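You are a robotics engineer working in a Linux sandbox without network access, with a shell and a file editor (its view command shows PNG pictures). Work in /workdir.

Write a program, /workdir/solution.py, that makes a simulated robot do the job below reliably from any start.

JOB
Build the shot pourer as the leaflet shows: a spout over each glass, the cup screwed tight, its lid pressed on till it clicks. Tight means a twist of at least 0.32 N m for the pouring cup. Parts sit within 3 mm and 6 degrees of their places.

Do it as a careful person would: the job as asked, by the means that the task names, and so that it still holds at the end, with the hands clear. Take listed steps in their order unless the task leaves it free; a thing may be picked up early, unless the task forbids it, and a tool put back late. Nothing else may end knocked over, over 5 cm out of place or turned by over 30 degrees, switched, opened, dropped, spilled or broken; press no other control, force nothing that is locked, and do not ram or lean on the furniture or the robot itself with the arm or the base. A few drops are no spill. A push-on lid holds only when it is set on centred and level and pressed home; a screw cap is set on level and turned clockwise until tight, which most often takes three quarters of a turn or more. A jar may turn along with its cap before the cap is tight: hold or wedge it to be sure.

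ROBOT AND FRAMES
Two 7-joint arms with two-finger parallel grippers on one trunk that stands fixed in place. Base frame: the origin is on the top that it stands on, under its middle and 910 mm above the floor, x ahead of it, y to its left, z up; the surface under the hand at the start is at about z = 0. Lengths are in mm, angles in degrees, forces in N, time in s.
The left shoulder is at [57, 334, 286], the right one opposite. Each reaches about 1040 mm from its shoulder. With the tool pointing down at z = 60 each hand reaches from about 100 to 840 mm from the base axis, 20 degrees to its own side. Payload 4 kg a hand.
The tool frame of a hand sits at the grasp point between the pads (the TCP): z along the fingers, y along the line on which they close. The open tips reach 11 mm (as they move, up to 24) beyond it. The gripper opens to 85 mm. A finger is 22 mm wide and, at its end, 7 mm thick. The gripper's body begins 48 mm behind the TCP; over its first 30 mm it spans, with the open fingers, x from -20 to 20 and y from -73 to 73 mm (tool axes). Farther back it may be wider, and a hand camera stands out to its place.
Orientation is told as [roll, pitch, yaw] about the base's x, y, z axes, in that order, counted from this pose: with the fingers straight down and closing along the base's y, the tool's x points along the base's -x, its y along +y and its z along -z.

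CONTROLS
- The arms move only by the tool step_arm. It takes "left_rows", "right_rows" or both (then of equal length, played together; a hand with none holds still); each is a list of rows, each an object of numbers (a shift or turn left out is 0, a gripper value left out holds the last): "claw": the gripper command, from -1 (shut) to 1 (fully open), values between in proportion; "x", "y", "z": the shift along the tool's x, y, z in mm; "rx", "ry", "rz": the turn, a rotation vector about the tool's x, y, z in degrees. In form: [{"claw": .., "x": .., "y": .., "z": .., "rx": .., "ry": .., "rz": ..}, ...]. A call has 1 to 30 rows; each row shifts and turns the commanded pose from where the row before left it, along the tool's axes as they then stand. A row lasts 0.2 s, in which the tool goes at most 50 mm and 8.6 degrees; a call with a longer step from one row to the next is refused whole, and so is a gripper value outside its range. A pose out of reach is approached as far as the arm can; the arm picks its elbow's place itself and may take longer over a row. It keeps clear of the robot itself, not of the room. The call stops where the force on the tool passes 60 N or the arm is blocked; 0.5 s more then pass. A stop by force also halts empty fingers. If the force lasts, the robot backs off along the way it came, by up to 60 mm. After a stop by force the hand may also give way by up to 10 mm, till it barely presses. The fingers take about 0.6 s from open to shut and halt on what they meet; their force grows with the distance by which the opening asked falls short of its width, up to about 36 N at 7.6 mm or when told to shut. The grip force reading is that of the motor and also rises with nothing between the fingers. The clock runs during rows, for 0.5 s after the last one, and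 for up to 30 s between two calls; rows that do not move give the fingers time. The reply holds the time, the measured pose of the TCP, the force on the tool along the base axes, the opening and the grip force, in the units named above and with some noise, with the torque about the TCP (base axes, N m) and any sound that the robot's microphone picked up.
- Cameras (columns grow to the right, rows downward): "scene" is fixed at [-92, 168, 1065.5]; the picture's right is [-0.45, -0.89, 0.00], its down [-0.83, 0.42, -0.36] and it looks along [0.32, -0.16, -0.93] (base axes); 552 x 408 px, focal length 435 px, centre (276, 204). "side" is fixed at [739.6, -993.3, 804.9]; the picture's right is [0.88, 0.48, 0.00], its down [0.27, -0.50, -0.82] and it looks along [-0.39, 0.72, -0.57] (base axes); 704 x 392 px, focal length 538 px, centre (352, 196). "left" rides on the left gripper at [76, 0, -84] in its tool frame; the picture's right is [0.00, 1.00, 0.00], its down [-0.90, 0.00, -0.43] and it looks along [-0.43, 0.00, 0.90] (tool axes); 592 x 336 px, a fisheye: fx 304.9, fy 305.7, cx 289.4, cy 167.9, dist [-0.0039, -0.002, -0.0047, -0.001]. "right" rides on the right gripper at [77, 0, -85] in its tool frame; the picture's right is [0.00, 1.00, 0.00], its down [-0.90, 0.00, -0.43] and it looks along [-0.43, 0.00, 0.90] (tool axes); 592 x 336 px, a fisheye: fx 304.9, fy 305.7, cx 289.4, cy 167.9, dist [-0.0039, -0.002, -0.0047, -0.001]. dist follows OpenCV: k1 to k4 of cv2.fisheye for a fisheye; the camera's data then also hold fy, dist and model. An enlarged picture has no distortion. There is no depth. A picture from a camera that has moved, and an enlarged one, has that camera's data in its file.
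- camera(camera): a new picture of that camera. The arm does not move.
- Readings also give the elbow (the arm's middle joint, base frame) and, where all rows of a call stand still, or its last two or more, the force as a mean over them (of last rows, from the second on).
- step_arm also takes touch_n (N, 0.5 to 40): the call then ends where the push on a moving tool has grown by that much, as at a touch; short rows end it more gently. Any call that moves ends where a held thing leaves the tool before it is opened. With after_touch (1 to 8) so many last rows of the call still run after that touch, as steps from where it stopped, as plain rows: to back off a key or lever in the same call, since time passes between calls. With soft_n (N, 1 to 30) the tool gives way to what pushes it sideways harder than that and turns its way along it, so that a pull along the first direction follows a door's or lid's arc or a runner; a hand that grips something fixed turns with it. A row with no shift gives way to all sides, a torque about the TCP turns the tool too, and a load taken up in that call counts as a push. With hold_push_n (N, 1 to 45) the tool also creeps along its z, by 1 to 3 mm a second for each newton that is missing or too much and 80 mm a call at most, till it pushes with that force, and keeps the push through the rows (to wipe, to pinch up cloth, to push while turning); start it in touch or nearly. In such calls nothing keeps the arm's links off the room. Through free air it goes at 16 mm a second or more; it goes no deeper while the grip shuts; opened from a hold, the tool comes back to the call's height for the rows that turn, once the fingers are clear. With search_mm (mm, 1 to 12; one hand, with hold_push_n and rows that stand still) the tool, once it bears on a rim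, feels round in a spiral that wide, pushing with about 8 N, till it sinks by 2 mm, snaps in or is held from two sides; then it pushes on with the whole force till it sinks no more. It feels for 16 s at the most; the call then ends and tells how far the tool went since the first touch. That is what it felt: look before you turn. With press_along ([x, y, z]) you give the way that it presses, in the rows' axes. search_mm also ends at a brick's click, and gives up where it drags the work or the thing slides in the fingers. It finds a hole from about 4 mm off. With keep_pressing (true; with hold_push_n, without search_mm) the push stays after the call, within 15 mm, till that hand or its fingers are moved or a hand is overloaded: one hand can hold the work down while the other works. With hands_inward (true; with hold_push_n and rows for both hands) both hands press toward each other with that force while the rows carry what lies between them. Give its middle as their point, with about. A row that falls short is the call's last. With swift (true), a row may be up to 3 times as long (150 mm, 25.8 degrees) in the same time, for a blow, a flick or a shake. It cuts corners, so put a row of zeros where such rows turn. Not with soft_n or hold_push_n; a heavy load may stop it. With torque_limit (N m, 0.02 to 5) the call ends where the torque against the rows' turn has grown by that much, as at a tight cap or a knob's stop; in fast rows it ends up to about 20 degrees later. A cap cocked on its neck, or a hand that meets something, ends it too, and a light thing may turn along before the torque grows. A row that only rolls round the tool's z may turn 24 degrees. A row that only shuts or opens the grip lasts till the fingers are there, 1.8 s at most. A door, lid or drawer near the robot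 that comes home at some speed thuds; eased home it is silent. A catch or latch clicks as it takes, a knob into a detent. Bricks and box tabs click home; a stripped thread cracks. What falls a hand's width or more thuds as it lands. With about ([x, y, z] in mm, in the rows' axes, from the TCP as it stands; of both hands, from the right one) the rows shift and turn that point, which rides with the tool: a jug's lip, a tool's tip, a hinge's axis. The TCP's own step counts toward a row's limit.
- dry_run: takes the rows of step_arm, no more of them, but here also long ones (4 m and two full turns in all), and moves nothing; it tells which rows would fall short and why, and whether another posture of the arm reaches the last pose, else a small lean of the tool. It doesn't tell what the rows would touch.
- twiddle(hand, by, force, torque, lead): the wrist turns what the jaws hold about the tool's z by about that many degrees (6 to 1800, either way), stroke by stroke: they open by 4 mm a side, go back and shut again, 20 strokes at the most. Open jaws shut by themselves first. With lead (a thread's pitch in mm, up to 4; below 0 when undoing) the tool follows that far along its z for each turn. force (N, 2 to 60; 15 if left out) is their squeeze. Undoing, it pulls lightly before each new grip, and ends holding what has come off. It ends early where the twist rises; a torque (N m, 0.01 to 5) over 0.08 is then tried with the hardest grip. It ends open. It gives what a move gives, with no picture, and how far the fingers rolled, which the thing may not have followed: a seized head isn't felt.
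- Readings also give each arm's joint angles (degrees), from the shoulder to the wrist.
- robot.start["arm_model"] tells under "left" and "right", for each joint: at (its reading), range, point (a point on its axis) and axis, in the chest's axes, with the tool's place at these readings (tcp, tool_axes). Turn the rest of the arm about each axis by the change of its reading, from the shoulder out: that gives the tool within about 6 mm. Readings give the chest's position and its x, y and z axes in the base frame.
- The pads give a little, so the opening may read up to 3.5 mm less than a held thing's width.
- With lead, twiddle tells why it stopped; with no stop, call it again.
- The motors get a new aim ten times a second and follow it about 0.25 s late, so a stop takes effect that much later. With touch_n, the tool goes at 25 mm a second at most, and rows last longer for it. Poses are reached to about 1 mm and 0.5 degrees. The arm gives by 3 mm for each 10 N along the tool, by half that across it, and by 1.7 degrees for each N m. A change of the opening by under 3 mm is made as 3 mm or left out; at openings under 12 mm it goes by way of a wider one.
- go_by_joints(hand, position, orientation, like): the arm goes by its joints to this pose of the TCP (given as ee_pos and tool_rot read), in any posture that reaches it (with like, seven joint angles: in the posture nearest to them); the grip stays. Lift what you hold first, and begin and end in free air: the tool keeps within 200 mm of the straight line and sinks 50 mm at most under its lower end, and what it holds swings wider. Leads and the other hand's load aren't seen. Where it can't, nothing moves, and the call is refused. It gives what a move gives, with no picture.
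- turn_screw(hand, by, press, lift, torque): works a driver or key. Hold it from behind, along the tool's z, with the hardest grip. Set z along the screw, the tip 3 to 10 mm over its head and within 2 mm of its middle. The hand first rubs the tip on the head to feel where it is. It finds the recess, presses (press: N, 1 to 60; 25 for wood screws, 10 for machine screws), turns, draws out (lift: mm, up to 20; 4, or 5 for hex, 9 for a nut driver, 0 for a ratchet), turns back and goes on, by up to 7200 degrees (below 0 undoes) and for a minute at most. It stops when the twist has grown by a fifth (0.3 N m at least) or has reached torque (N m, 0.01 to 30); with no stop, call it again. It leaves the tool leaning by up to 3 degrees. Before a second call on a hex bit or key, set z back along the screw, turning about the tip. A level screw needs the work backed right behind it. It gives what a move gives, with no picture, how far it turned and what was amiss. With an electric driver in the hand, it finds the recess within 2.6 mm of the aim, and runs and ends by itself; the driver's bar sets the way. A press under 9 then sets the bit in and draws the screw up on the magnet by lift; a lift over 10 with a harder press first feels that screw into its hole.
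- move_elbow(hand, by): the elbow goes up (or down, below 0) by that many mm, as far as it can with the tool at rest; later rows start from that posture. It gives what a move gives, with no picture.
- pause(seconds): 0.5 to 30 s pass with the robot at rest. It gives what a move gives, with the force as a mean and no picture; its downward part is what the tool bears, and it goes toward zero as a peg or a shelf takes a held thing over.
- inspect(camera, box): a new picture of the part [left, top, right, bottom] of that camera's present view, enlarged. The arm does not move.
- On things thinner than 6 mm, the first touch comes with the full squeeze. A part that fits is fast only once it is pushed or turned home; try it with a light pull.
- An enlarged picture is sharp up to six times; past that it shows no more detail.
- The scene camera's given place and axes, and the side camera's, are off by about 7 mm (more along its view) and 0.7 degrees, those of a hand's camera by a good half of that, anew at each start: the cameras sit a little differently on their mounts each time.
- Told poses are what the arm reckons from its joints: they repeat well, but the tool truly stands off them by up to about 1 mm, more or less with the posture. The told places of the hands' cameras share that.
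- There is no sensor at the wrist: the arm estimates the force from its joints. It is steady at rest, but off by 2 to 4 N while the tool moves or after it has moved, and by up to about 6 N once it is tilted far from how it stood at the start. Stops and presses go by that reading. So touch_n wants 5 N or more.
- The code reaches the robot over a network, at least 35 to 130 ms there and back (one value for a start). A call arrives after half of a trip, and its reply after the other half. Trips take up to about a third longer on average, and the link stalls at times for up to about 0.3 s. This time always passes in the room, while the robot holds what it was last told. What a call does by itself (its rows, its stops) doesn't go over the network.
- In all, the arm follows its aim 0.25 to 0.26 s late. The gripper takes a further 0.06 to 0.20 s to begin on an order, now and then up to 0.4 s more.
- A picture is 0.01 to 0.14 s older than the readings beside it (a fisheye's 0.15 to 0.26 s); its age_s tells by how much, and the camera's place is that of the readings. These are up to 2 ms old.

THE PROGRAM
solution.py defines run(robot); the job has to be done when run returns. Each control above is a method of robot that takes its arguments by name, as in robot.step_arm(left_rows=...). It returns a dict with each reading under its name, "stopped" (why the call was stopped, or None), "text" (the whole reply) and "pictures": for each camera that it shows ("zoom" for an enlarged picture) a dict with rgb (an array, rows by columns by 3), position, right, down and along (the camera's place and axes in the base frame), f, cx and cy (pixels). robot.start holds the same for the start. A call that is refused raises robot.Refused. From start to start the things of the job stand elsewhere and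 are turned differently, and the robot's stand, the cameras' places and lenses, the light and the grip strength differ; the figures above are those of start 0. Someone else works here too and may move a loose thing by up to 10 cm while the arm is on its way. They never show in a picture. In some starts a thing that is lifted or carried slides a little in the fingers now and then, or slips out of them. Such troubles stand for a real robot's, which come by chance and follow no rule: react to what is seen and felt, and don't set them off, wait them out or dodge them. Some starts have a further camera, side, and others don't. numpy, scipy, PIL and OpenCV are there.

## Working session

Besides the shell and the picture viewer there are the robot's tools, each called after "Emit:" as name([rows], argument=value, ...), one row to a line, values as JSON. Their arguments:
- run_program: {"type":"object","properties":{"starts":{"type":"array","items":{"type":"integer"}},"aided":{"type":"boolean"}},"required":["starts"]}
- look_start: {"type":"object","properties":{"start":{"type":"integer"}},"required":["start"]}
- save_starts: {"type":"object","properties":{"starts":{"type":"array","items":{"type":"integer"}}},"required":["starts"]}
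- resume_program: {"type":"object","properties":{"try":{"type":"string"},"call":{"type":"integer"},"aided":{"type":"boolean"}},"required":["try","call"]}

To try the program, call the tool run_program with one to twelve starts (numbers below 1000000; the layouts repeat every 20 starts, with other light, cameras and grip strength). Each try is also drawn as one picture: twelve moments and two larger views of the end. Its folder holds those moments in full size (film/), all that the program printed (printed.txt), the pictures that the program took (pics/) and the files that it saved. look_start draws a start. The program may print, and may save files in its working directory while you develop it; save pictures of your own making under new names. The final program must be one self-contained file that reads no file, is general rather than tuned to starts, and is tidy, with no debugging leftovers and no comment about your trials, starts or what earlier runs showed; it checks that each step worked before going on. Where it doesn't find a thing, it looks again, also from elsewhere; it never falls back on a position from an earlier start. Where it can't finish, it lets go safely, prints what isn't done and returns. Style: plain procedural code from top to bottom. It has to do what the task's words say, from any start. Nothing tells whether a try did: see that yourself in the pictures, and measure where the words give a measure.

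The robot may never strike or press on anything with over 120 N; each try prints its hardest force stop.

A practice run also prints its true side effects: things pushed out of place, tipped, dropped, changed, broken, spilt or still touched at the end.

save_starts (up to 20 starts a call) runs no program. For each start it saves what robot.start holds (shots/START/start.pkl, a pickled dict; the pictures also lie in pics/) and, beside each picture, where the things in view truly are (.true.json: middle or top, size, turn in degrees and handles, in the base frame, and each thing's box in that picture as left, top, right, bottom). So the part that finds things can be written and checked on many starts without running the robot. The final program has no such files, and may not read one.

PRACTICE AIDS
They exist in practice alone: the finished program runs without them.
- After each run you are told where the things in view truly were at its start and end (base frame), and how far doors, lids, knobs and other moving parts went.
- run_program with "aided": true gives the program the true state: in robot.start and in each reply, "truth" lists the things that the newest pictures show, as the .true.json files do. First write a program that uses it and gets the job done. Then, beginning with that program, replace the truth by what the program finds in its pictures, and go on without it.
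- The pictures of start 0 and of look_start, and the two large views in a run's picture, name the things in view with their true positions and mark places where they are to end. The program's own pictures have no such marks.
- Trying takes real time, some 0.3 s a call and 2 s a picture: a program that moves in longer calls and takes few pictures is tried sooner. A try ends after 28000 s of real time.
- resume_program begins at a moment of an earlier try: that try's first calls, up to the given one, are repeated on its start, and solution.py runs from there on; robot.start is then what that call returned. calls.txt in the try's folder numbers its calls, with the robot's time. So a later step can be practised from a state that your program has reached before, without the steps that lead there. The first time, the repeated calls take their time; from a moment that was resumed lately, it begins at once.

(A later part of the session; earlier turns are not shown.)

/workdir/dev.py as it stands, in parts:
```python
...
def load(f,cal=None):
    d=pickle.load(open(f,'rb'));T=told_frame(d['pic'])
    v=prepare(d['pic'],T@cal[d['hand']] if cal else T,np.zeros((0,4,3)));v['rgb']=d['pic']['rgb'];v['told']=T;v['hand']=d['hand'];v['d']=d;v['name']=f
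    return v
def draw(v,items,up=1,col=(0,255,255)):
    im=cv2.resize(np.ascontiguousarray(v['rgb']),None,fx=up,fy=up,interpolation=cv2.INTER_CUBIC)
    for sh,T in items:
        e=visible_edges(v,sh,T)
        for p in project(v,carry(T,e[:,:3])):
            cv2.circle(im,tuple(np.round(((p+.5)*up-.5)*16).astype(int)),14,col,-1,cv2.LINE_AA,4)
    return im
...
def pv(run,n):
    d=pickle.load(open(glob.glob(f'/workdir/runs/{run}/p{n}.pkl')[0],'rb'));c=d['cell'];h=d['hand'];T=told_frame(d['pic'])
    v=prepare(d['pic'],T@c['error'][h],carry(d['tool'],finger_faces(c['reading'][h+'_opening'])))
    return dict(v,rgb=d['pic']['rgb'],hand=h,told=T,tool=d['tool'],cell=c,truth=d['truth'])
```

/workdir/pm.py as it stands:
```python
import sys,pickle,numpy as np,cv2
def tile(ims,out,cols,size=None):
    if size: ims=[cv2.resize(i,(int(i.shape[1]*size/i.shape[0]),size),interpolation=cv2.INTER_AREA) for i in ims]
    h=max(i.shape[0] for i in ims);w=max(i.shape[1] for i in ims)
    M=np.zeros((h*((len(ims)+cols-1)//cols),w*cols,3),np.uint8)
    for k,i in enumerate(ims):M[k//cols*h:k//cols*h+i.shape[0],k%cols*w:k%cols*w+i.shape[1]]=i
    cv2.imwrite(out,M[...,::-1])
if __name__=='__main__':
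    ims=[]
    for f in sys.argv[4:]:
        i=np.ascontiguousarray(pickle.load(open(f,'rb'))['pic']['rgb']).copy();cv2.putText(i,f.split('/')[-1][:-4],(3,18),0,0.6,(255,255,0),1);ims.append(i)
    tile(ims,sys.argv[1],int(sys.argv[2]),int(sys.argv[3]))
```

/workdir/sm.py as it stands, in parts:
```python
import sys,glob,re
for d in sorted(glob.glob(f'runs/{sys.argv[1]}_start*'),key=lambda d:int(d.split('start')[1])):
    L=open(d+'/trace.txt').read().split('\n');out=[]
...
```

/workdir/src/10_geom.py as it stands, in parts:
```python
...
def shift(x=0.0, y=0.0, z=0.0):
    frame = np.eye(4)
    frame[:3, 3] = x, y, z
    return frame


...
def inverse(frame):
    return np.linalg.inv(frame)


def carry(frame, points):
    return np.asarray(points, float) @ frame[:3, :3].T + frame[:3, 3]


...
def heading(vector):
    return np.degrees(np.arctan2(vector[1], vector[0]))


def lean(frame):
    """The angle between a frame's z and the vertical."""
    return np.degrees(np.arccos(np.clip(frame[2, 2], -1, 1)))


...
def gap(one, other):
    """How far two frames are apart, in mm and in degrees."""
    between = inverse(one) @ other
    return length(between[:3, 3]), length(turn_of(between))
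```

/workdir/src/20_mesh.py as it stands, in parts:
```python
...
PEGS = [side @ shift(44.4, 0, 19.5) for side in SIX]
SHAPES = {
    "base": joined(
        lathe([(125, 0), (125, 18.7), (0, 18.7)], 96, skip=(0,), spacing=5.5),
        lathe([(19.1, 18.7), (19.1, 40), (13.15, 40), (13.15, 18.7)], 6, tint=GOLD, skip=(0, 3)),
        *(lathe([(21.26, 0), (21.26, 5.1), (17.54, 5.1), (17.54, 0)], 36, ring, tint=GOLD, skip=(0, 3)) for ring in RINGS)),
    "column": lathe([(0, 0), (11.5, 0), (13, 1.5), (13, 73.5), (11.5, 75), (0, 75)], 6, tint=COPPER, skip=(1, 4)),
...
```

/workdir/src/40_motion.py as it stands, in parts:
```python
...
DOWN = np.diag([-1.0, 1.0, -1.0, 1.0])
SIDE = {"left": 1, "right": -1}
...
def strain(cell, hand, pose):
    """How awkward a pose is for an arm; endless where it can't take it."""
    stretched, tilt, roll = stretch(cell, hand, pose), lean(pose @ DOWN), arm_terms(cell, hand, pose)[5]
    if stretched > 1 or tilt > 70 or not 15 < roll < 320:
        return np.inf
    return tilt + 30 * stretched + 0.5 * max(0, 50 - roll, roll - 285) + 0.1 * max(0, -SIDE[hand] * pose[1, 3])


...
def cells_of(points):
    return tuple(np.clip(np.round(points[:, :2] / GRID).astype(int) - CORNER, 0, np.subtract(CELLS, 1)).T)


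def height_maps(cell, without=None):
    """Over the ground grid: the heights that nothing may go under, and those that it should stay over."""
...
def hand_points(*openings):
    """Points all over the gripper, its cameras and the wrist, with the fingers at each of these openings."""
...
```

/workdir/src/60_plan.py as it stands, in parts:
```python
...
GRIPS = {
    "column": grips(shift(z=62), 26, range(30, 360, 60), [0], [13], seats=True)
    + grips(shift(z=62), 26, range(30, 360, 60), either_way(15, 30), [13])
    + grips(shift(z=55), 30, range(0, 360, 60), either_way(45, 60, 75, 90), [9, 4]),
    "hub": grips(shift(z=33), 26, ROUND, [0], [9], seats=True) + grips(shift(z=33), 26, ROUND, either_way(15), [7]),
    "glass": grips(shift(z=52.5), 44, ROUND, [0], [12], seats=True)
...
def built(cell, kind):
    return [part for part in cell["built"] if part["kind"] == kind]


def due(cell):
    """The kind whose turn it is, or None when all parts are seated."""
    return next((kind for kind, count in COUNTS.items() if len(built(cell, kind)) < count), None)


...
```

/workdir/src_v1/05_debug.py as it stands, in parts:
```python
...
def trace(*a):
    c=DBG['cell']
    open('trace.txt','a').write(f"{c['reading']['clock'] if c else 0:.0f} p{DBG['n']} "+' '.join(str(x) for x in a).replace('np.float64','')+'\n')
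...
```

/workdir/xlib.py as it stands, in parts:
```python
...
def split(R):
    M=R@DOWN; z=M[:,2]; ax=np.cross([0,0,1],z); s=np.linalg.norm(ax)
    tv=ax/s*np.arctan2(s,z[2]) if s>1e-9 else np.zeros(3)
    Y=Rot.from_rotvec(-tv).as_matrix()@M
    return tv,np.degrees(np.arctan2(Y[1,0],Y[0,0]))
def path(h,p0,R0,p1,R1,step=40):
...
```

```bash
cd /workdir && cat > t5.py <<'E'
from dev import *
for run,n in (('019_start30',202),('019_start34',138),('019_start36',33)):
    c=pv(run,n)['cell'];print(run,c['desk'][:3,3],due(c),len(c['failed']))
    for p in c['loose']:
        if p['kind']!=due(c):continue
        maps=height_maps(c,without=p)
        print(' ',p['kind'],p['pose'][:3,3].round(),round(lean(p['pose'])),round(heading(p['pose'][:3,0])),round(p['score'],2))
        R=[]
        for hand in SIDE:
            for g in GRIPS[p['kind']]:
                pose=p['pose']@g['frame']
                if not(pose[2,2]<-0.4 and abs(pose[2,1])<0.45) or strain(c,hand,pose)==np.inf:continue
                worst=(0,)
                for back in (0,25,50):
                    H=hand_points(g['width'],g['open']);P=carry(pose@shift(z=-back),H);d=maps[0][cells_of(P)]-P[:,2];k=d.argmax()
                    if d[k]>worst[0]:worst=(round(float(d[k]),1),back,H[k].round(),P[k].round(),int((d>0).sum()))
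                R.append((worst[0],hand,round(lean(pose@DOWN)),g['seats'],worst))
        for r in sorted(R,key=lambda r:r[0])[:4]:print('    ',*r[1:])
E
python t5.py; grep -E "^[0-9]+ p(17[0-9]|18[0-4]) " runs/019_start35/trace.txt | cut -c1-170 | head -30
```

```text
019_start30 [441.12 -80.84   8.88] spout 2
  spout [ 152. -297.   -0.] 10 30 0.86
     left 14 False (2.9, 0, array([11., 16., 24.]), array([ 167., -307.,    7.]), 10)
     left 26 False (5.0, 0, array([11., 16., 24.]), array([ 166., -308.,    5.]), 14)
     left 14 False (5.9, 0, array([11., 16., 24.]), array([ 166., -307.,    4.]), 18)
     left 26 False (7.6, 0, array([11., 16., 24.]), array([ 165., -308.,    2.]), 22)
  spout [ 490. -110.    8.] 2 88 0.81
     left 25 False (25.7, 0, array([-20., -74., -50.]), array([564., -65.,  80.]), 29)
     left 25 False (25.7, 0, array([ 20.,  74., -50.]), array([564., -65.,  80.]), 29)
     right 25 False (25.7, 0, array([-20., -74., -50.]), array([564., -65.,  80.]), 29)
     right 25 False (25.7, 0, array([ 20.,  74., -50.]), array([564., -65.,  80.]), 29)
019_start34 [443.23 -79.62   9.39] spout 0
  spout [ 164. -350.   14.] 10 128 0.69
     left 66 False (32.2, 0, array([ -46.,   15., -283.]), array([ 356., -131.,   97.]), 75)
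     left 66 False (33.3, 50, array([ -46.,   31., -236.]), array([ 350., -116.,   96.]), 31)
     left 66 False (33.7, 0, array([ -46.,   31., -283.]), array([ 349., -117.,   95.]), 68)
     left 66 False (74.9, 25, array([  88.,  -53., -157.]), array([ 286., -155.,   12.]), 174)
019_start36 [442.06  68.66   9.26] hub 0
  hub [356. 525.   5.] 18 102 0.83
     left 4 False (78.6, 25, array([ -66.,   28., -100.]), array([328., 612., 172.]), 11)
     left 4 False (120.9, 0, array([-66., -28., -83.]), array([374., 612., 130.]), 11)
     left 7 False (121.9, 0, array([-66.,  28., -83.]), array([340., 614., 129.]), 13)
     left 8 False (122.2, 0, array([-66., -28., -83.]), array([363., 616., 129.]), 17)
821 p170  carrier 0.83 [-0.1 -0.2  0. ] [ 0.  -0.1 -1.6] 0.1
821 p171  SEATED spout 0.88 [0.8 0.5 1.6] e[0.1 1.8 0.3] t2/3
821 p171 plan spout left 182 seat [145. -53.  37.] lean 5 w 18
827 p172  high (0.63, 0.98) e[-0.6  0.4  2.3] t92/90
827 p172 plan spout left 671 aside [148. -44.  37.] lean 15 w 19
830 p173  close (0.68, 0.94) (0.64, 0.99) e[-0.3  0.6  2.2] t92/90 e[-0.3  0.5  2.4] t92/90
830 p173 plan spout left 665 aside [148. -44.  37.] lean 15 w 19
836 p173  grip 20.0 [0.4 0.3]
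838 p174  held 0.91 [-1.1  0.9  3. ] [-0.5  3.9  0.2] e[-0.5  1.1  1. ] t92/90
846 p175  held 0.97 [ 0.1  0.1 -0.2] [ 0.  -0.4 -0.1] e[-0.1  0.7  0.8] t90/88
850 p175  aside [349. 264.  19.] 90 tool 20 -0.0 True
852 p175 plan spout left 415 aside [374. 278.  32.] lean 25 w 66
860 p176  high (0.83, 0.99) e[-0.3 -0.4  0.4] t91/90
860 p176 plan spout left 588 aside [358. 263.  38.] lean 6 w 19
866 p177  close (0.89, 0.94) (0.83, 0.98) e[-0.   0.9  1. ] t89/90 e[-0.4  0.3 -0.7] t90/90
866 p177 plan spout left 578 aside [358. 264.  37.] lean 7 w 19
874 p177  grip 20.0 [0.5 0.1]
876 p178  held 0.91 [-0.   0.5 -1.9] [-0.1  0.7  0.4] e[0.1 1.9 1.6] t90/90
880 p179  held 0.96 [-0.1  0.4  0.5] [ 0.3 -0.5 -0.5] e[0.8 0.6 0.8] t90/90
883 p179  aside [346. 290.  19.] 90 tool 0 -0.1 True
886 p179 plan spout left 414 aside [370. 275.  32.] lean 25 w 66
893 p180  high (0.93, 0.96) e[-0.4 -0.3  0.3] t91/90
893 p180 plan spout left 588 aside [349. 281.  38.] lean 6 w 19
899 p181  close (0.91, 0.97) (0.87, 1.0) e[ 0.8  0.1 -0.2] t91/90 e[-0.2  0.2 -0.8] t92/90
899 p181 plan spout left 577 aside [349. 282.  36.] lean 5 w 19
906 p181  grip 20.0 [0.3 0.2]
908 p182  held 0.9 [ 0.9  0.5 -2.6] [-0.1 -1.2  0.5] e[ 0.8  0.7 -0.1] t91/90
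912 p183  held 0.95 [ 0.1  0.3 -0.3] [ 0.  -0.4 -0.6] e[0.3 1.1 0.5] t90/89
916 p183  aside [349. 264.  19.] 90 tool 1 0.4 True
918 p183 plan spout left 414 aside [374. 278.  32.] lean 25 w 66
```

```bash
cd /workdir && python - <<'E'
from pm import tile
import cv2,glob
ims=[cv2.imread(sorted(glob.glob(f'shots/{s}/pics/*scene.png'))[0])[...,::-1] for s in (6,10,13,14,16,17)]
tile(ims,'v/a.png',3)
E
```

```text
(no output)
```

View /workdir/v/a.png

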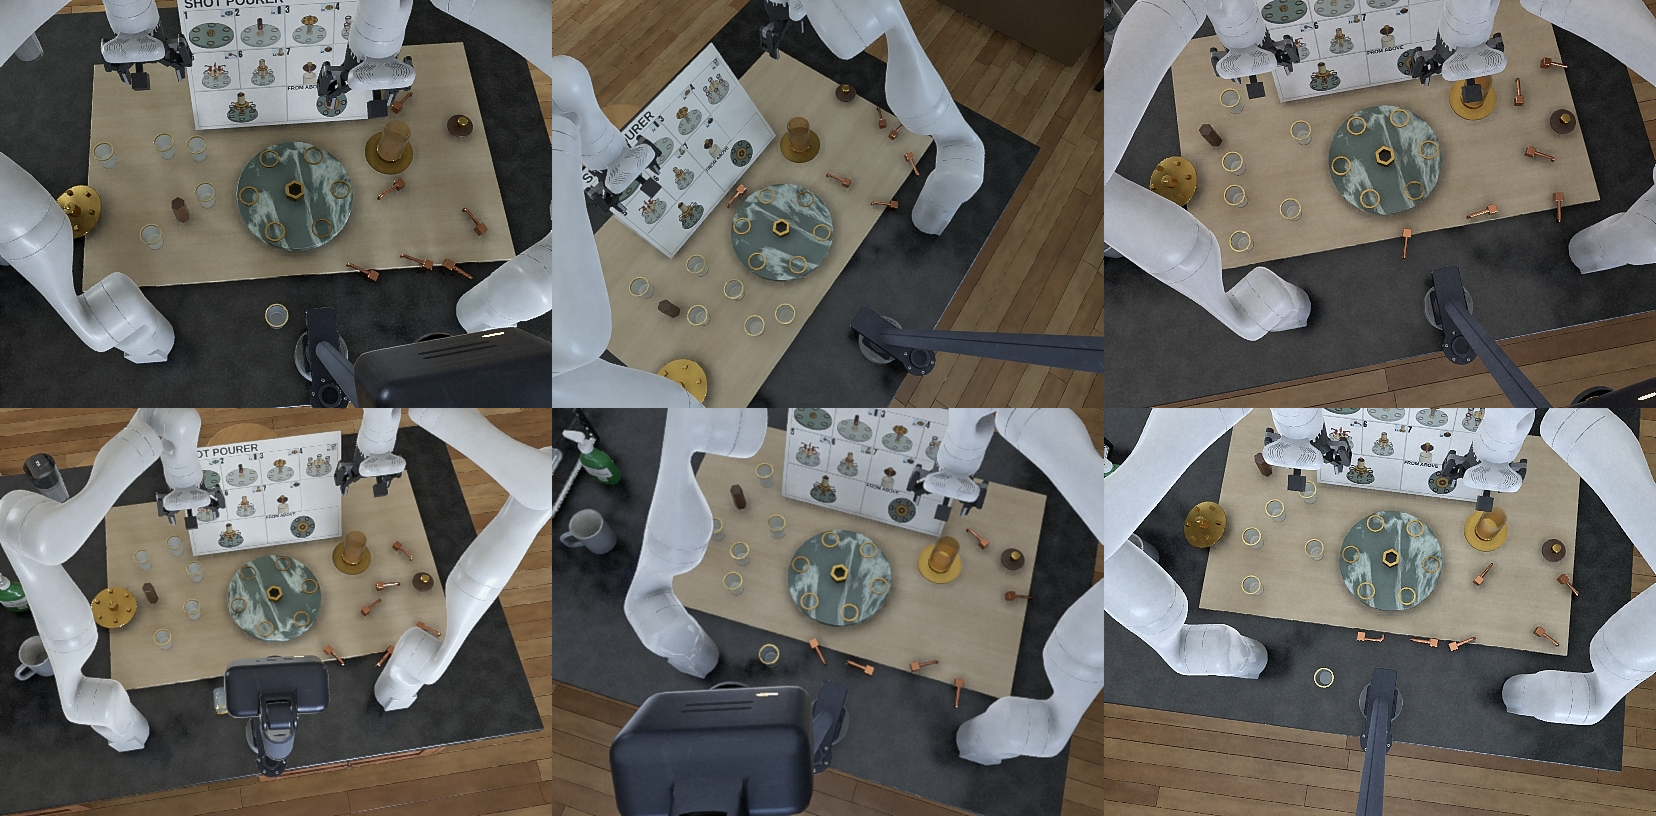

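```bash
cd /workdir; grep untwist runs/019_start33/trace.txt | tail -5; echo; grep -B7 "no way" runs/019_start3[13]/trace.txt | cut -d- -f2- | cut -c1-190; echo; grep -E " p1(4[0-9]|5[0-9]|7[2-5]) " runs/019_start28/trace.txt | grep -E "held|carrier|search|line" | cut -c1-150 | head -24; grep -E " p17[1-5] " runs/019_start28/trace.txt | grep -E "held|carrier|search|line" | cut -c1-150; echo;  grep -E " p1(2[7-9]|3[0-9]|4[0-5]) " runs/019_start35/trace.txt | cut -c1-130 | head -42; grep -B5 "p39 MISHAP" runs/019_start30/trace.txt | cut -c1-150
```

```text
1007 p206   untwist left [11.7, -0.6, 39.8, 90.0, 0.6, 90.6, 118.0]
1137 p211   untwist left [11.6, -0.6, 39.7, 90.0, 0.6, 90.6, 118.0]
1145 p212   untwist left [11.6, -0.6, 39.7, 90.0, 0.6, 90.5, 118.0]
1157 p214   untwist left [11.5, -0.6, 39.6, 90.0, 0.6, 90.5, 118.0]
1179 p219   untwist left [11.5, -0.6, 39.6, 90.0, 0.6, 90.5, 118.0]

480 p97   hook -1 3.4 2 [0.6, -0.3, -0.9]
481 p97   lower6 [ 0.9  0.2 -1.1] [2.6, 1.4, 3.4] [0.03, 0.01, -0.09] 18.0  
481 p98  held 0.8 [-0.1 -0.   0. ] [-0.   0.2 -0. ] e[-3.5 -0.5  3.2] t1/3
481 p98  in spout 0 [ 1.1 -1.2  0.5] right
484 p99  carrier 0.7 [ 0.9  0.1 -0.1] [-0.4  0.3  0.4] 0.2
484 p100  SEATED spout 0.82 [0.2 0.3 0. ] e[-2.  -0.6  2.7] t0/4
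484 p100 plan spout right 138 seat [170. -42.  42.] lean 14 w 18
runs/019_start31/trace.txt:484 p100 MISHAP spout the right hand has no way to its work 
-
759 p152   hook -1 3.4 2 [-1.9, 2.8, -1.1]
760 p152   lower6 [ 0.7 -0.2 -1.8] [-2.1, -0.5, 2.6] [0.05, -0.14, 0.03] 18.1  
760 p153  held 0.83 [ 0.1  0.1 -0.6] [0.2 1.9 0. ] e[-1.5  3.   2.9] t2/5
760 p153  in spout 0 [ 1.2 -1.3  1.9] left
763 p154  carrier 0.74 [ 0.3 -0.7 -0.4] [ 0.2 -0.1 -0.6] 0.4
763 p155  SEATED spout 0.85 [ 0.6 -0.1  0.3] e[-1.4  0.9  1.6] t0/4
763 p155 plan spout left 133 seat [163.  52.  42.] lean 12 w 18
runs/019_start33/trace.txt:763 p155 MISHAP spout the left hand has no way to its work 

685 p141  held 0.68 [-1.1  0.1  0.7] [-0.3  0.2 -0.3] e[ 0.9 -0.6  0.7] t0/0
692 p142  held 0.67 [ 0.  -0.  -0.1] [-0.  -0.1 -0.3] e[ 1.5 -0.1  0.9] t0/0
692 p143  carrier 0.88 [ 0.4 -0.1 -0.1] [ 0.2 -0.1 -0.1] 0.1
702 p143   line 4 [-0.34 -0.45  0.35]
703 p144  held 0.65 [ 0.   0.  -0.1] [ 0.   0.  -0.2] e[ 0.7 -0.6  0.6] t0/0
707 p145  held 0.68 [-0. -0.  0.] [-0.   0.  -0.2] e[ 1.2 -0.5  1.1] t0/0
707 p146  carrier 0.92 [-0.2  0.5 -0.1] [0.  0.1 0. ] 0.1
713 p146   line 1 [-0.14 -0.03  0.69]
732 p146   search [ 0.4 -0.5 11.3] [0.4, -0.4, 6.8] [0.07, -0.14, -0.1] 55.9  {'the right tool went since the first touch': [0.2, -1.6, -0.3]}
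733 p147  held 0.67 [ 0.2  0.  -0.1] [ 0.  -2.  -0.3] e[ 1.1 -0.8  0.7] t2/2
738 p148  held 0.68 [ 0. -0. -0.] [ 0.   0.  -0.4] e[ 0.7 -0.2  0.7] t2/2
738 p149  carrier 0.93 [-0.1  0.3 -0. ] [0. 0. 0.] 0.1
744 p149   line 1 [-0.13  0.18 -0.27]
745 p150  held 0.65 [-0. -0. -0.] [ 0.  -0.  -0.4] e[ 0.6 -0.7  0.8] t0/0
749 p151  held 0.67 [ 0.  0. -0.] [-0.   0.  -0.2] e[ 0.4 -0.   0.5] t0/0
749 p152  carrier 0.89 [-0.2 -0.2 -0.1] [ 0.  0. -0.] 0.1
754 p152   line 0 [ 0.29 -0.19  0.43]
773 p152   search [ 1.8 -1.3 11.5] [-0.8, -1.7, 4.2] [0.23, 0.14, -0.09] 55.9  {'the right tool went since the first touch': [1.5, -1.6, -0.2]}
774 p153  held 0.67 [ 0.1 -0.   0. ] [-0.  -1.1 -0.1] e[1.  0.4 0.4] t2/2
778 p154  held 0.68 [ 0. -0.  0.] [-0.   0.  -0.1] e[ 1.1 -0.4  0.8] t1/1
778 p155  carrier 0.94 [0.7 0.3 0. ] [-0.   0.1 -0. ] 0.2
785 p155   line 3 [0.32 0.04 0.55]
786 p156  held 0.67 [ 0.  -0.  -0.1] [ 0.  -0.  -0.1] e[ 0.9 -0.4  0.8] t0/0
790 p157  held 0.68 [-0.  -0.   0.1] [-0.   0.  -0.1] e[ 0.8 -0.6  0.4] t0/0
872 p172  held 0.7 [-1.3  0.1  0. ] [0.  0.1 0.1] e[1.4 0.1 0.2] t0/0
880 p173  held 0.73 [ 0. -0. -0.] [-0.  -0.  -0.3] e[1.3 0.2 0.5] t0/0
880 p174  carrier 0.87 [ 0.4  0.5 -0. ] [ 0.  -0.1 -0. ] 0.1
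885 p174   line 1 [ 0.18  0.16 -0.25]
886 p175  held 0.68 [ 0.   0.  -0.1] [0.1 0.  0.3] e[1.  0.2 0.4] t0/0

658 p127  held 0.95 [ 0.7  1.1 -1.7] [ 0.2 -0.8  0.3] e[ 0.2  0.1 -0.2] t1/0
662 p128  held 0.92 [ 0.1  0.2 -0.2] [ 0.2  0.3 -0.3] e[0.7 0.3 0.1] t0/1
662 p129  carrier 0.72 [0.4 0.  0.1] [-0.1  0.2  1.8] 0.2
668 p129   hook 1 3.4 2 [-1.1, -0.3, 2.7]
669 p129   lower6 [-0.  -1.3  9.4] [-0.2, 0.6, 1.0] [-0.38, 0.06, -0.05] 18.0 TOUCH 
669 p130  held 0.88 [-0.   0.   0.2] [-0.1 -0.1 -0. ] e[0.5 0.9 0.1] t0/1
669 p130  in spout 0 [1.4 9.1 0.4] left
671 p131  held 0.91 [ 0.   0.  -0.2] [ 0.1  0.6 -0. ] e[0.3 1.  0.7] t0/0
671 p132  carrier 0.66 [0.1 0.  0.1] [0.  0.  4.5] 0.2
678 p132   hook -1 3.4 2 [1.2, -0.8, 4.1]
679 p132   lower6 [ 0.  -0.9  8.3] [-1.3, 0.3, 1.2] [-0.29, -0.11, -0.18] 18.0 TOUCH 
679 p133  held 0.89 [-0.  -0.   0.1] [-0.1 -0.2 -0. ] e[0.5 0.2 0.2] t0/0
679 p133  in spout 1 [1.  8.2 0.3] left
681 p134  held 0.93 [ 0.  -0.  -0.1] [ 0.1 -0.1 -0. ] e[1.  0.2 0.2] t1/0
681 p135  carrier 0.6 [ 0.1 -0.3  0. ] [-0.1  0.1  0. ] 0.3
688 p135   hook 1 2.7 2 [-0.1, 0.5, 1.9]
689 p135   lower6 [ 1.3 -1.7  8.8] [0.3, 1.4, 1.6] [-0.42, -0.04, -0.04] 18.0 TOUCH 
689 p136  held 0.86 [-0.   0.   0.1] [-0.1 -0.1 -0. ] e[0.9 0.4 0.6] t1/1
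689 p136  in spout 2 [2.3 8.7 0.6] left
691 p137  held 0.92 [ 0.2  0.  -0.2] [ 0.1 -1.5 -0. ] e[0.2 1.  0.2] t2/0
691 p138  carrier 0.62 [-0.2 -0.  -0.1] [-0.   0.   0.4] 0.3
698 p138   hook -1 4.1 2 [1.2, -0.4, 5.4]
699 p138   lower6 [ 0.7 -2.2  8.1] [-1.1, 0.5, 1.3] [-0.28, -0.04, -0.07] 18.0 TOUCH 
699 p139  held 0.88 [-0.1 -0.   0.2] [-0.2  0.9  0. ] e[0.4 0.5 0.3] t1/2
699 p139  in spout 3 [2.6 8.  1.5] left
701 p140  held 0.93 [-0.   0.  -0.1] [ 0.   0.4 -0. ] e[1.2 0.2 0.4] t1/2
701 p141  carrier 0.61 [0.2 0.2 0.1] [0.1 0.  0.2] 0.3
708 p141   hook 1 3.0 2 [0.3, 1.1, 1.6]
709 p141   lower6 [ 1.  -0.7  8.4] [0.2, 0.7, 1.7] [-0.35, -0.03, -0.1] 18.0 TOUCH 
709 p142  held 0.84 [-0.2  0.   0.3] [-0.1  2.  -0. ] e[1.1 0.3 1.3] t2/1
709 p142  in spout 4 [1.8 8.2 2.5] left
711 p143  held 0.92 [ 0.   0.  -0.1] [ 0.2 -0.9 -0. ] e[0.3 0.1 0.4] t1/0
711 p144  carrier 0.6 [-0.2 -0.4  0. ] [-0.1 -0.   0.8] 0.3
717 p144   hook -1 3.8 2 [-0.2, -1.0, 6.6]
719 p144   lower6 [ 0.5 -2.2  7.5] [-0.5, 1.0, 0.7] [-0.36, 0.0, -0.07] 18.0 TOUCH 
719 p145  held 0.87 [ 0.1 -0.   0.1] [-0.2 -0.3 -0. ] e[0.9 1.2 0.6] t1/1
719 p145  in spout 5 [2.5 7.5 0.6] left
721 p145 MISHAP spout it won't go into its seat 
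208 p37 plan glass left 10 seat [443. 107.  71.] lean 0 w 44
217 p38  high (0.69, 0.8) e[ 1.1 -0.7  0.1] t0/0
217 p38 plan glass left 7 seat [443. 107.  72.] lean 0 w 44
221 p39  close (0.82, 0.95) (0.7, 0.94) e[ 0.4 -0.1  1.1] t0/0 e[ 0.5 -0.   1.4] t0/0
221 p39 plan glass left 4 seat [443. 108.  73.] lean 0 w 44
228 p39 MISHAP glass the left hand did not get where it was sent (stopped in row 5 (left hand): the force on the tool changed by as much as was asked;
```

```bash
cd /workdir && cat > t6.py <<'E'
from dev import *
import re
for d in sorted(glob.glob(f'runs/{sys.argv[1]}_start*')):
    L=open(d+'/trace.txt').read().split('\n');out=[]
    for i,l in enumerate(L):
        w=l.split()
        if len(w)>3 and w[2]=='hook':
            n=int(w[1][1:])+1
            if not os.path.exists(f'{d}/p{n}.pkl'):continue
            D=pickle.load(open(f'{d}/p{n}.pkl','rb'));c=D['cell']
            hub=built(c,'hub')[0]['pose'];P=D['tool']@c['held']['pose']
            s=min((hub@p for p in PEGS),key=lambda s:gap(s,P)[0]);o=inverse(s)@P
            f=np.array(eval(l[l.index('['):]))@s[:3,:3]
            out.append(f"{D['hand'][0]}{round(heading(s[:3,0]))} s{w[3]} r{o[0,3]:.1f} t{o[1,3]*int(w[3]):.1f} f{f[2]:.0f} {'ok' if o[2,3]<5 else 'XX'}")
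    print(d[9:],' | '.join(out))
E
sed -i '1i import os' t6.py; python t6.py 019; python - <<'E'
from dev import *
ims=[]
for n in (143,144,174,175):
    v=pv('019_start28',n);c=v['cell'];hub=built(c,'hub')[0]['pose']
    ims.append(draw(v,[(SHAPES['cup'],v['tool']@c['held']['pose'])],1)) 
    ims[-1]=draw(dict(v,rgb=ims[-1]),[(SHAPES['hub'],hub)],1,(255,0,0))
tile(ims,'v/a.png',2)
E
```

```text
start28 r-65 s-1 r-0.9 t-1.5 f-1 ok | r177 s1 r0.7 t-0.7 f-1 ok | r-4 s-1 r2.7 t0.2 f-1 ok | l116 s-1 r-0.7 t-0.5 f-1 ok | l57 s-1 r0.0 t0.8 f-1 ok | l-123 s1 r1.2 t0.9 f-1 ok
start30 l90 s1 r-0.3 t-0.9 f2 ok | r-151 s-1 r-1.0 t1.8 f4 XX | r-150 s-1 r-3.1 t1.1 f5 XX | r-149 s-1 r-0.8 t1.9 f3 XX | r-149 s1 r-1.0 t-1.9 f2 ok | r-30 s-1 r0.7 t-2.4 f2 ok | r151 s-1 r1.1 t-0.7 f-1 ok
start31 r-90 s1 r1.2 t-1.4 f-1 ok | r29 s-1 r-1.7 t0.2 f-1 ok | l149 s1 r1.1 t-0.0 f0 ok | l89 s-1 r0.4 t-0.5 f0 ok | l-151 s1 r1.0 t-1.2 f1 ok | l-33 s1 r-0.7 t0.2 f0 ok
start32 r-90 s1 r0.5 t1.4 f2 ok | r151 s-1 r-0.6 t-1.5 f1 ok | l32 s1 r0.1 t-0.3 f-2 ok | l91 s-1 r-1.2 t0.3 f-2 ok | r-148 s-1 r0.3 t-2.6 f1 ok | l-25 s1 r0.7 t-1.5 f-2 ok
start33 l90 s-1 r0.6 t-0.7 f1 ok | l-90 s-1 r-0.4 t-0.3 f-1 ok | r-150 s1 r1.3 t-1.0 f1 ok | r-31 s-1 r0.4 t0.7 f-0 ok | l29 s-1 r-0.3 t0.4 f0 ok | l149 s1 r1.5 t-1.0 f0 ok
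start34 r-83 s1 r0.5 t2.0 f-2 ok | r159 s-1 r-0.6 t-0.1 f0 ok | l39 s1 r0.1 t-2.3 f-1 ok | l-23 s1 r1.0 t-1.5 f-1 ok | l96 s-1 r-0.3 t-0.7 f-1 ok
start35 r30 s-1 r1.0 t-2.9 f-3 ok | l153 s1 r-0.7 t-1.3 f0 ok | l-89 s-1 r0.3 t-1.8 f-1 ok | l-25 s1 r1.2 t0.6 f3 XX | l-21 s-1 r0.9 t-0.6 f4 XX | l-21 s1 r2.3 t0.4 f2 XX | l-20 s-1 r2.1 t0.0 f5 XX | l-20 s1 r2.0 t1.4 f2 XX | l-19 s-1 r2.1 t0.2 f7 XX | l101 s-1 r-0.3 t1.4 f2 ok | l-144 s1 r-0.4 t-1.5 f1 ok
start36 
```

View /workdir/v/a.png

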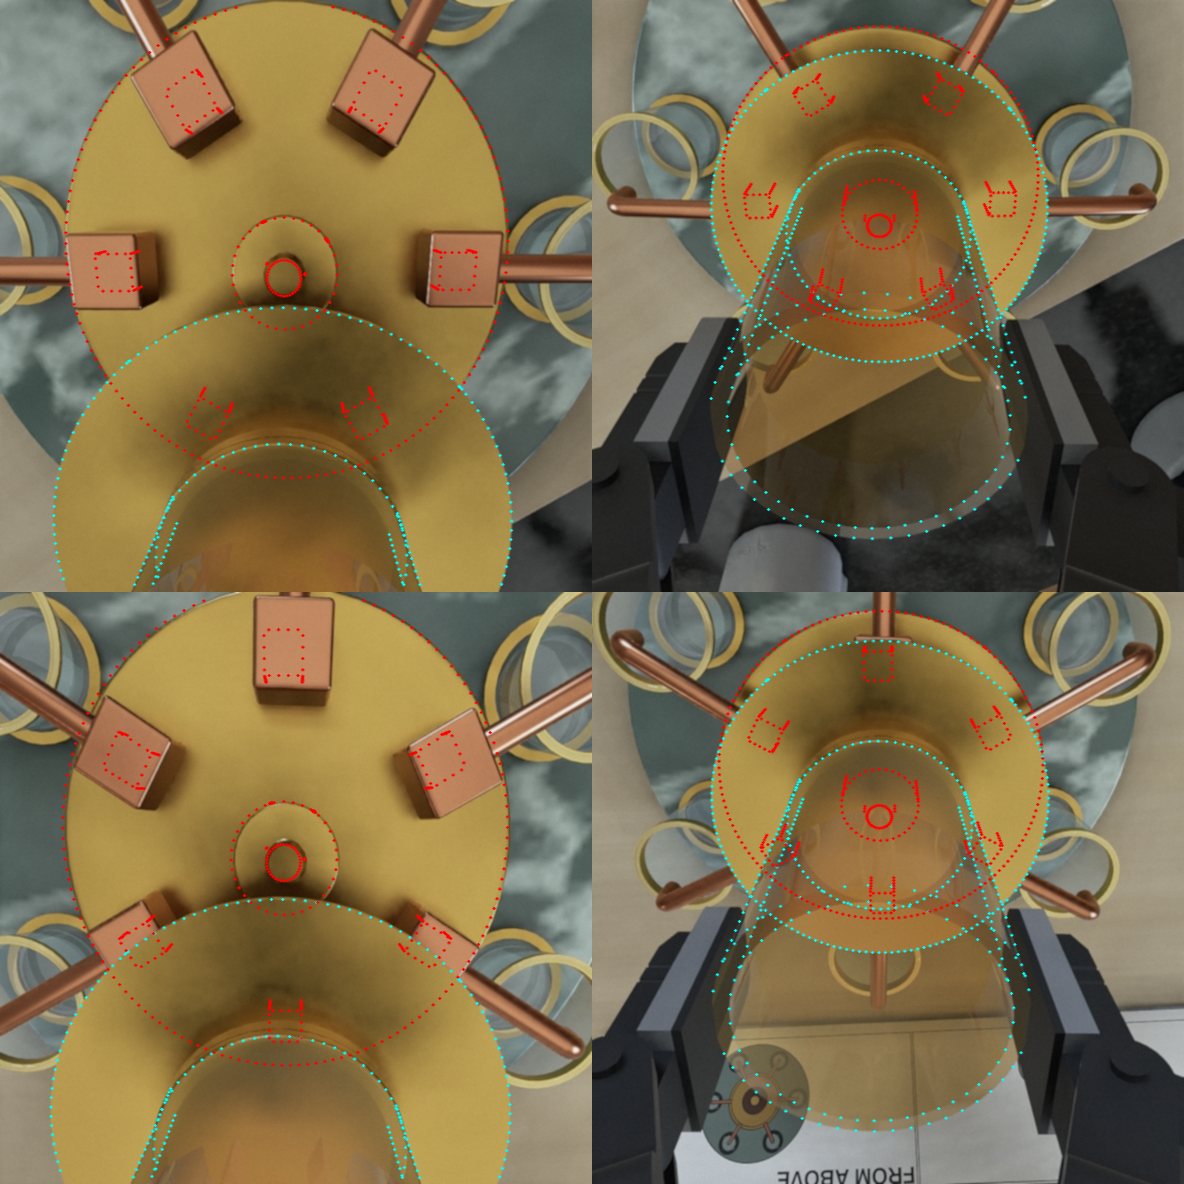

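```bash
cd /workdir && wc -l src/*.py && cat src/05_debug.py src/10_geom.py src/20_mesh.py
```

```text
   21 src/05_debug.py
   66 src/10_geom.py
  121 src/20_mesh.py
  121 src/30_fit.py
  212 src/35_find.py
  258 src/40_motion.py
  134 src/50_look.py
  167 src/60_plan.py
  277 src/70_work.py
   73 src/90_run.py
 1450 total
import pickle,time
import numpy as np
np.set_printoptions(suppress=True,linewidth=250)
KIND={'marble base':'base','walnut column':'column','brass hub':'hub','shot glass':'glass','copper spout':'spout','pouring cup':'cup'}
DBG={'n':0,'truth':[],'cell':None}
def trace(*a):
    c=DBG['cell']
    open('trace.txt','a').write(f"{c['reading']['clock'] if c else 0:.0f} p{DBG['n']} "+' '.join(str(x) for x in a).replace('np.float64','')+'\n')
def keep(cell,hand,picture,pose,reply):
    DBG['cell']=cell;DBG['n']+=1;DBG['truth']=reply.get('truth',[])
    pickle.dump(dict(pic=picture,hand=hand,tool=pose,truth=DBG['truth'],cell={k:v for k,v in cell.items() if k!='robot'}),open(f"p{DBG['n']}.pkl",'wb'))
def error(cell,part):
    if 'kind' not in part:return ''
    p=SHAPES[part['kind']]['skin'][:,:3];m=carry(part['pose'],(p.min(0)+p.max(0))/2)
    c=[t for t in DBG['truth'] if KIND.get(t['name'])==part['kind']]
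    if not c:return f"{m.round()} t{lean(part['pose']):.0f}"
    t=min(c,key=lambda t:length(m-t['centre']))
    return f"e{(m-t['centre']).round(1)} t{lean(part['pose']):.0f}/{t['tilt']}"
def state(cell,hand,goal,name):
    r=cell['reading'];trace('  '+name,(tool(cell,hand)[:3,3]-goal[:3,3]).round(1),r[hand+'_contact_force'],r[hand+'_ft_torque'],r[hand+'_opening'],(r['stopped'] or '').split(': ',1)[-1].replace('the force on the tool changed by as much as was asked','TOUCH').split(';')[0],{k:v for k,v in r.items() if not k.startswith(('left','right','chest','stopped')) and k not in('truth','pictures','text','stopped','clock')} or '')
    open('texts.txt','a').write(f"== {name} {r['clock']}\n"+r['text']+'\n')
import functools

import cv2
import numpy as np
from scipy.optimize import least_squares
from scipy.spatial.transform import Rotation


# ---------------------------------------------------------------- frames (4 x 4, mm, degrees)

def shift(x=0.0, y=0.0, z=0.0):
    frame = np.eye(4)
    frame[:3, 3] = x, y, z
    return frame


def turn(x=0.0, y=0.0, z=0.0):
    """The frame that is turned by this rotation vector."""
    frame = np.eye(4)
    frame[:3, :3] = cv2.Rodrigues(np.radians([x, y, z]))[0]
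    return frame


def nudge(six):
    return shift(*six[:3]) @ turn(*six[3:])


def inverse(frame):
    return np.linalg.inv(frame)


def carry(frame, points):
    return np.asarray(points, float) @ frame[:3, :3].T + frame[:3, 3]


def turn_of(frame):
    return Rotation.from_matrix(frame[:3, :3]).as_rotvec(degrees=True)


def heading(vector):
    return np.degrees(np.arctan2(vector[1], vector[0]))


def lean(frame):
    """The angle between a frame's z and the vertical."""
    return np.degrees(np.arccos(np.clip(frame[2, 2], -1, 1)))


def wrap(angle, period=360):
    return (angle + period / 2) % period - period / 2


def length(vector):
    return np.linalg.norm(vector, axis=-1)


def unit(vector):
    return vector / (length(vector)[..., None] + 1e-12)


def gap(one, other):
    """How far two frames are apart, in mm and in degrees."""
    between = inverse(one) @ other
    return length(between[:3, 3]), length(turn_of(between))


# ---------------------------------------------------------------- shapes

PLAIN, GOLD, COPPER = 0, 1, 2


def body(grid, tint=PLAIN, skip=(), rounded=(), spacing=2.5, clear=False):
    """A body whose surface runs through a row of closed loops of points.

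    Its edges are points, each with its direction, the normals of its two faces, whether it is sharp, and the
    tint by which the body stands out. Loops named in skip give no edge; rounded ones show only as an outline.
    Its skin is points all over it, with their normals and tint. A clear body hides nothing."""
    sides = grid.shape[1] - 1
    faces = np.stack([grid[:-1, :-1], grid[:-1, 1:], grid[1:, 1:], grid[1:, :-1]], axis=2)
    normals = unit(np.cross(faces[:, :, 2] - faces[:, :, 0], faces[:, :, 3] - faces[:, :, 1]))
    edges, skin = [], []
    for i, loop in enumerate(grid):
        lines = []
        if np.ptp(loop, axis=0).any() and i not in skip:
            lines += [(*line, i not in rounded)
                      for line in zip(loop, loop[1:], normals[max(i - 1, 0)], normals[min(i, len(faces) - 1)])]
        if i < len(faces) and length((grid[i + 1] - loop)[1:].mean(axis=0)) > 1.6:
            lines += [(*line, sides <= 6) for line in zip(loop, grid[i + 1], np.roll(normals[i], 1, axis=0), normals[i])]
        for start, end, one, other, sharp in lines:
            count = max(round(length(end - start) / spacing), length(end - start) > 0.6)
            edges += [[*(start + (k + 0.5) / count * (end - start)), *unit(end - start), *one, *other, sharp, tint]
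                      for k in range(int(count))]
    for lower, upper, facing in zip(grid, grid[1:], normals):
        for loop in np.linspace(lower, upper, int(length(upper - lower).max() / spacing) + 2):
            run = np.r_[0, np.cumsum(length(np.diff(loop, axis=0)) + 1e-9)]
            places = np.interp(np.linspace(0, run[-1], int(run[-1] / spacing) + 1, endpoint=False), run, range(sides + 1))
            skin.append(np.column_stack([*(np.interp(places, range(sides + 1), column) for column in loop.T),
                                         facing[places.astype(int)], np.full(len(places), tint)]))
    return {"edges": np.array(edges), "faces": faces.reshape(-1, 4, 3)[:0 if clear else None], "skin": np.vstack(skin)}


def polygon(sides):
    """The closed loop whose flats lie at a radius of 1, one of them facing x."""
    angles = (np.arange(sides + 1) - 0.5) * 2 * np.pi / sides
    return np.column_stack([np.cos(angles), np.sin(angles), 0 * angles]) / np.cos(np.pi / sides)


def lathe(profile, sides=36, frame=np.eye(4), **options):
    """A round body or a prism from its (radius, height) profile, which runs outward, up and inward again."""
    return body(carry(frame, [radius * polygon(sides) + (0, 0, height) for radius, height in profile]), **options)


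def joined(*bodies):
    return {key: np.concatenate([body[key] for body in bodies]) for key in bodies[0]}


def block(frame, size, **options):
    """A box that stands on the frame's origin."""
    stretch = np.diag([size[0] / 2, size[1] / 2, 1, 1])
    return lathe([(0, 0), (1, 0), (1, size[2]), (0, size[2])], 4, frame @ stretch, **options)


def copper_block(half, height, rounding):
    """A square block with rounded edges."""
    quarter = np.radians([0, 30, 60, 90])
    loops = []
    for level, angle in [(rounding, -angle) for angle in quarter[::-1]] + [(height - rounding, angle) for angle in quarter]:
        corner = half - rounding + rounding * max(np.cos(angle), 0.01) * np.column_stack([np.cos(quarter), np.sin(quarter)])
        corner = np.column_stack([corner, np.full(4, level + rounding * np.sin(angle))])
        loops.append(np.vstack([carry(turn(z=90 * k), corner) for k in range(5)])[:17])
    return body(np.array([loops[0] * (0, 0, 1), *loops, loops[-1] * (0, 0, 1)]), COPPER, rounded=range(10), spacing=1.7)


def copper_tube(start, bend, bend_radius, end, radius):
    """A tube that runs along x from a start (x, z), then round a bend's centre (x, z) and down to the height end."""
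    frames = [shift(start[0], 0, start[1]) @ turn(y=90)]
    frames += [shift(bend[0], 0, bend[1]) @ turn(y=angle) @ shift(-bend_radius) for angle in (90, 112.5, 135, 157.5, 180)]
    frames += [shift(bend[0] + bend_radius, 0, end) @ turn(y=180)]
    return body(np.array([carry(frame, radius * polygon(16)) for frame in frames]), COPPER, (0,), range(6), spacing=2)


SIX = [turn(z=60 * k) for k in range(6)]
RINGS = [side @ shift(98.1, 0, 18.7) for side in SIX]
PEGS = [side @ shift(44.4, 0, 19.5) for side in SIX]
SHAPES = {
    "base": joined(
        lathe([(125, 0), (125, 18.7), (0, 18.7)], 96, skip=(0,), spacing=5.5),
        lathe([(19.1, 18.7), (19.1, 40), (13.15, 40), (13.15, 18.7)], 6, tint=GOLD, skip=(0, 3)),
        *(lathe([(21.26, 0), (21.26, 5.1), (17.54, 5.1), (17.54, 0)], 36, ring, tint=GOLD, skip=(0, 3)) for ring in RINGS)),
    "column": lathe([(0, 0), (11.5, 0), (13, 1.5), (13, 73.5), (11.5, 75), (0, 75)], 6, tint=COPPER, skip=(1, 4)),
    "hub": joined(
        lathe([(19.1, 0), (19.1, 15.8)], 6, tint=GOLD, skip=(1,)),
        lathe([(0, 15.8), (60, 15.8), (60, 19.5), (0, 19.5)], 72, tint=GOLD, skip=(1,)),
        lathe([(13, 19.5), (13, 41.8), (5, 41.8), (5, 48.5), (4, 51), (0, 51)], skip=(0, 2, 3)),
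        *(block(peg, (9, 9, 12.8), skip=(1,), spacing=2) for peg in PEGS)),
    "glass": joined(
        lathe([(21.6, 49.3), (21.85, 54.4), (19.8, 54.4), (19.25, 49.3), (21.6, 49.3)], 48, tint=GOLD, skip=(4,)),
        lathe([(0, 0), (16.85, 0), (21.3, 50)], 48, skip=(2,), clear=True),
        lathe([(15.3, 0), (15.3, 1.5)], 48, skip=(1,), clear=True)),
    "spout": joined(copper_block(9, 20.4, 1.4), copper_tube((9, 15.6), (46.9, 6.85), 7.1, 0.3, 3.35)),
    "cup": joined(
        lathe([(0, 0), (54, 0), (54, 3.8), (28.1, 3.8), (28.1, 15.2), (0, 15.2)], 72, tint=GOLD, skip=(1, 3)),
        lathe([(28, 15.2), (28, 96), (25, 96), (25, 15.2)], 48, skip=(0, 3), spacing=3, clear=True)),
    "lid": joined(
        lathe([(0, 0), (22.9, 0), (24.4, 1.5), (24.4, 8)], 48, tint=COPPER, skip=(2, 3)),
        lathe([(0, 8), (28.8, 8), (28.8, 12.3), (0, 12.3)], 48, tint=COPPER, skip=(1,)),
        lathe([(0, 21.5), (10.85, 21.5), (10.85, 32.5), (8.85, 34.5), (0, 34.5)], tint=GOLD, skip=(1, 3))),
}
BOARD = (554, 901, 9)
LEAFLET = block(shift(76, 0, 7) @ turn(y=-60) @ shift(150, 0, -3), (300, 420, 3), skip=(1,), spacing=6)
DESK = joined(block(shift(z=-9), BOARD, skip=(1,), spacing=12), LEAFLET)


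def tip(opening):
    """How far the fingertips reach beyond the TCP."""
    return np.sqrt(57.15 ** 2 - (opening / 2 - 5.5) ** 2) - 33.15


def finger_faces(opening):
    """The faces, in the tool's frame, by which the gripper blocks its own camera's view."""
    pad = shift(0, opening / 2 + 3.25, tip(opening) - 1) @ turn(y=180)
    boxes = [(pad, (22, 6.5, 37)), (pad @ shift(0, 3, 19) @ turn(x=-8), (26, 15, 60)),
             (pad @ shift(0, 30, 42), (30, 44, 40)), (shift(0, 36, -62) @ turn(y=180), (44, 74, 40))]
    faces = np.concatenate([block(*box, spacing=99)["faces"] for box in boxes])
    return np.concatenate([faces, carry(turn(z=180), faces)])
```

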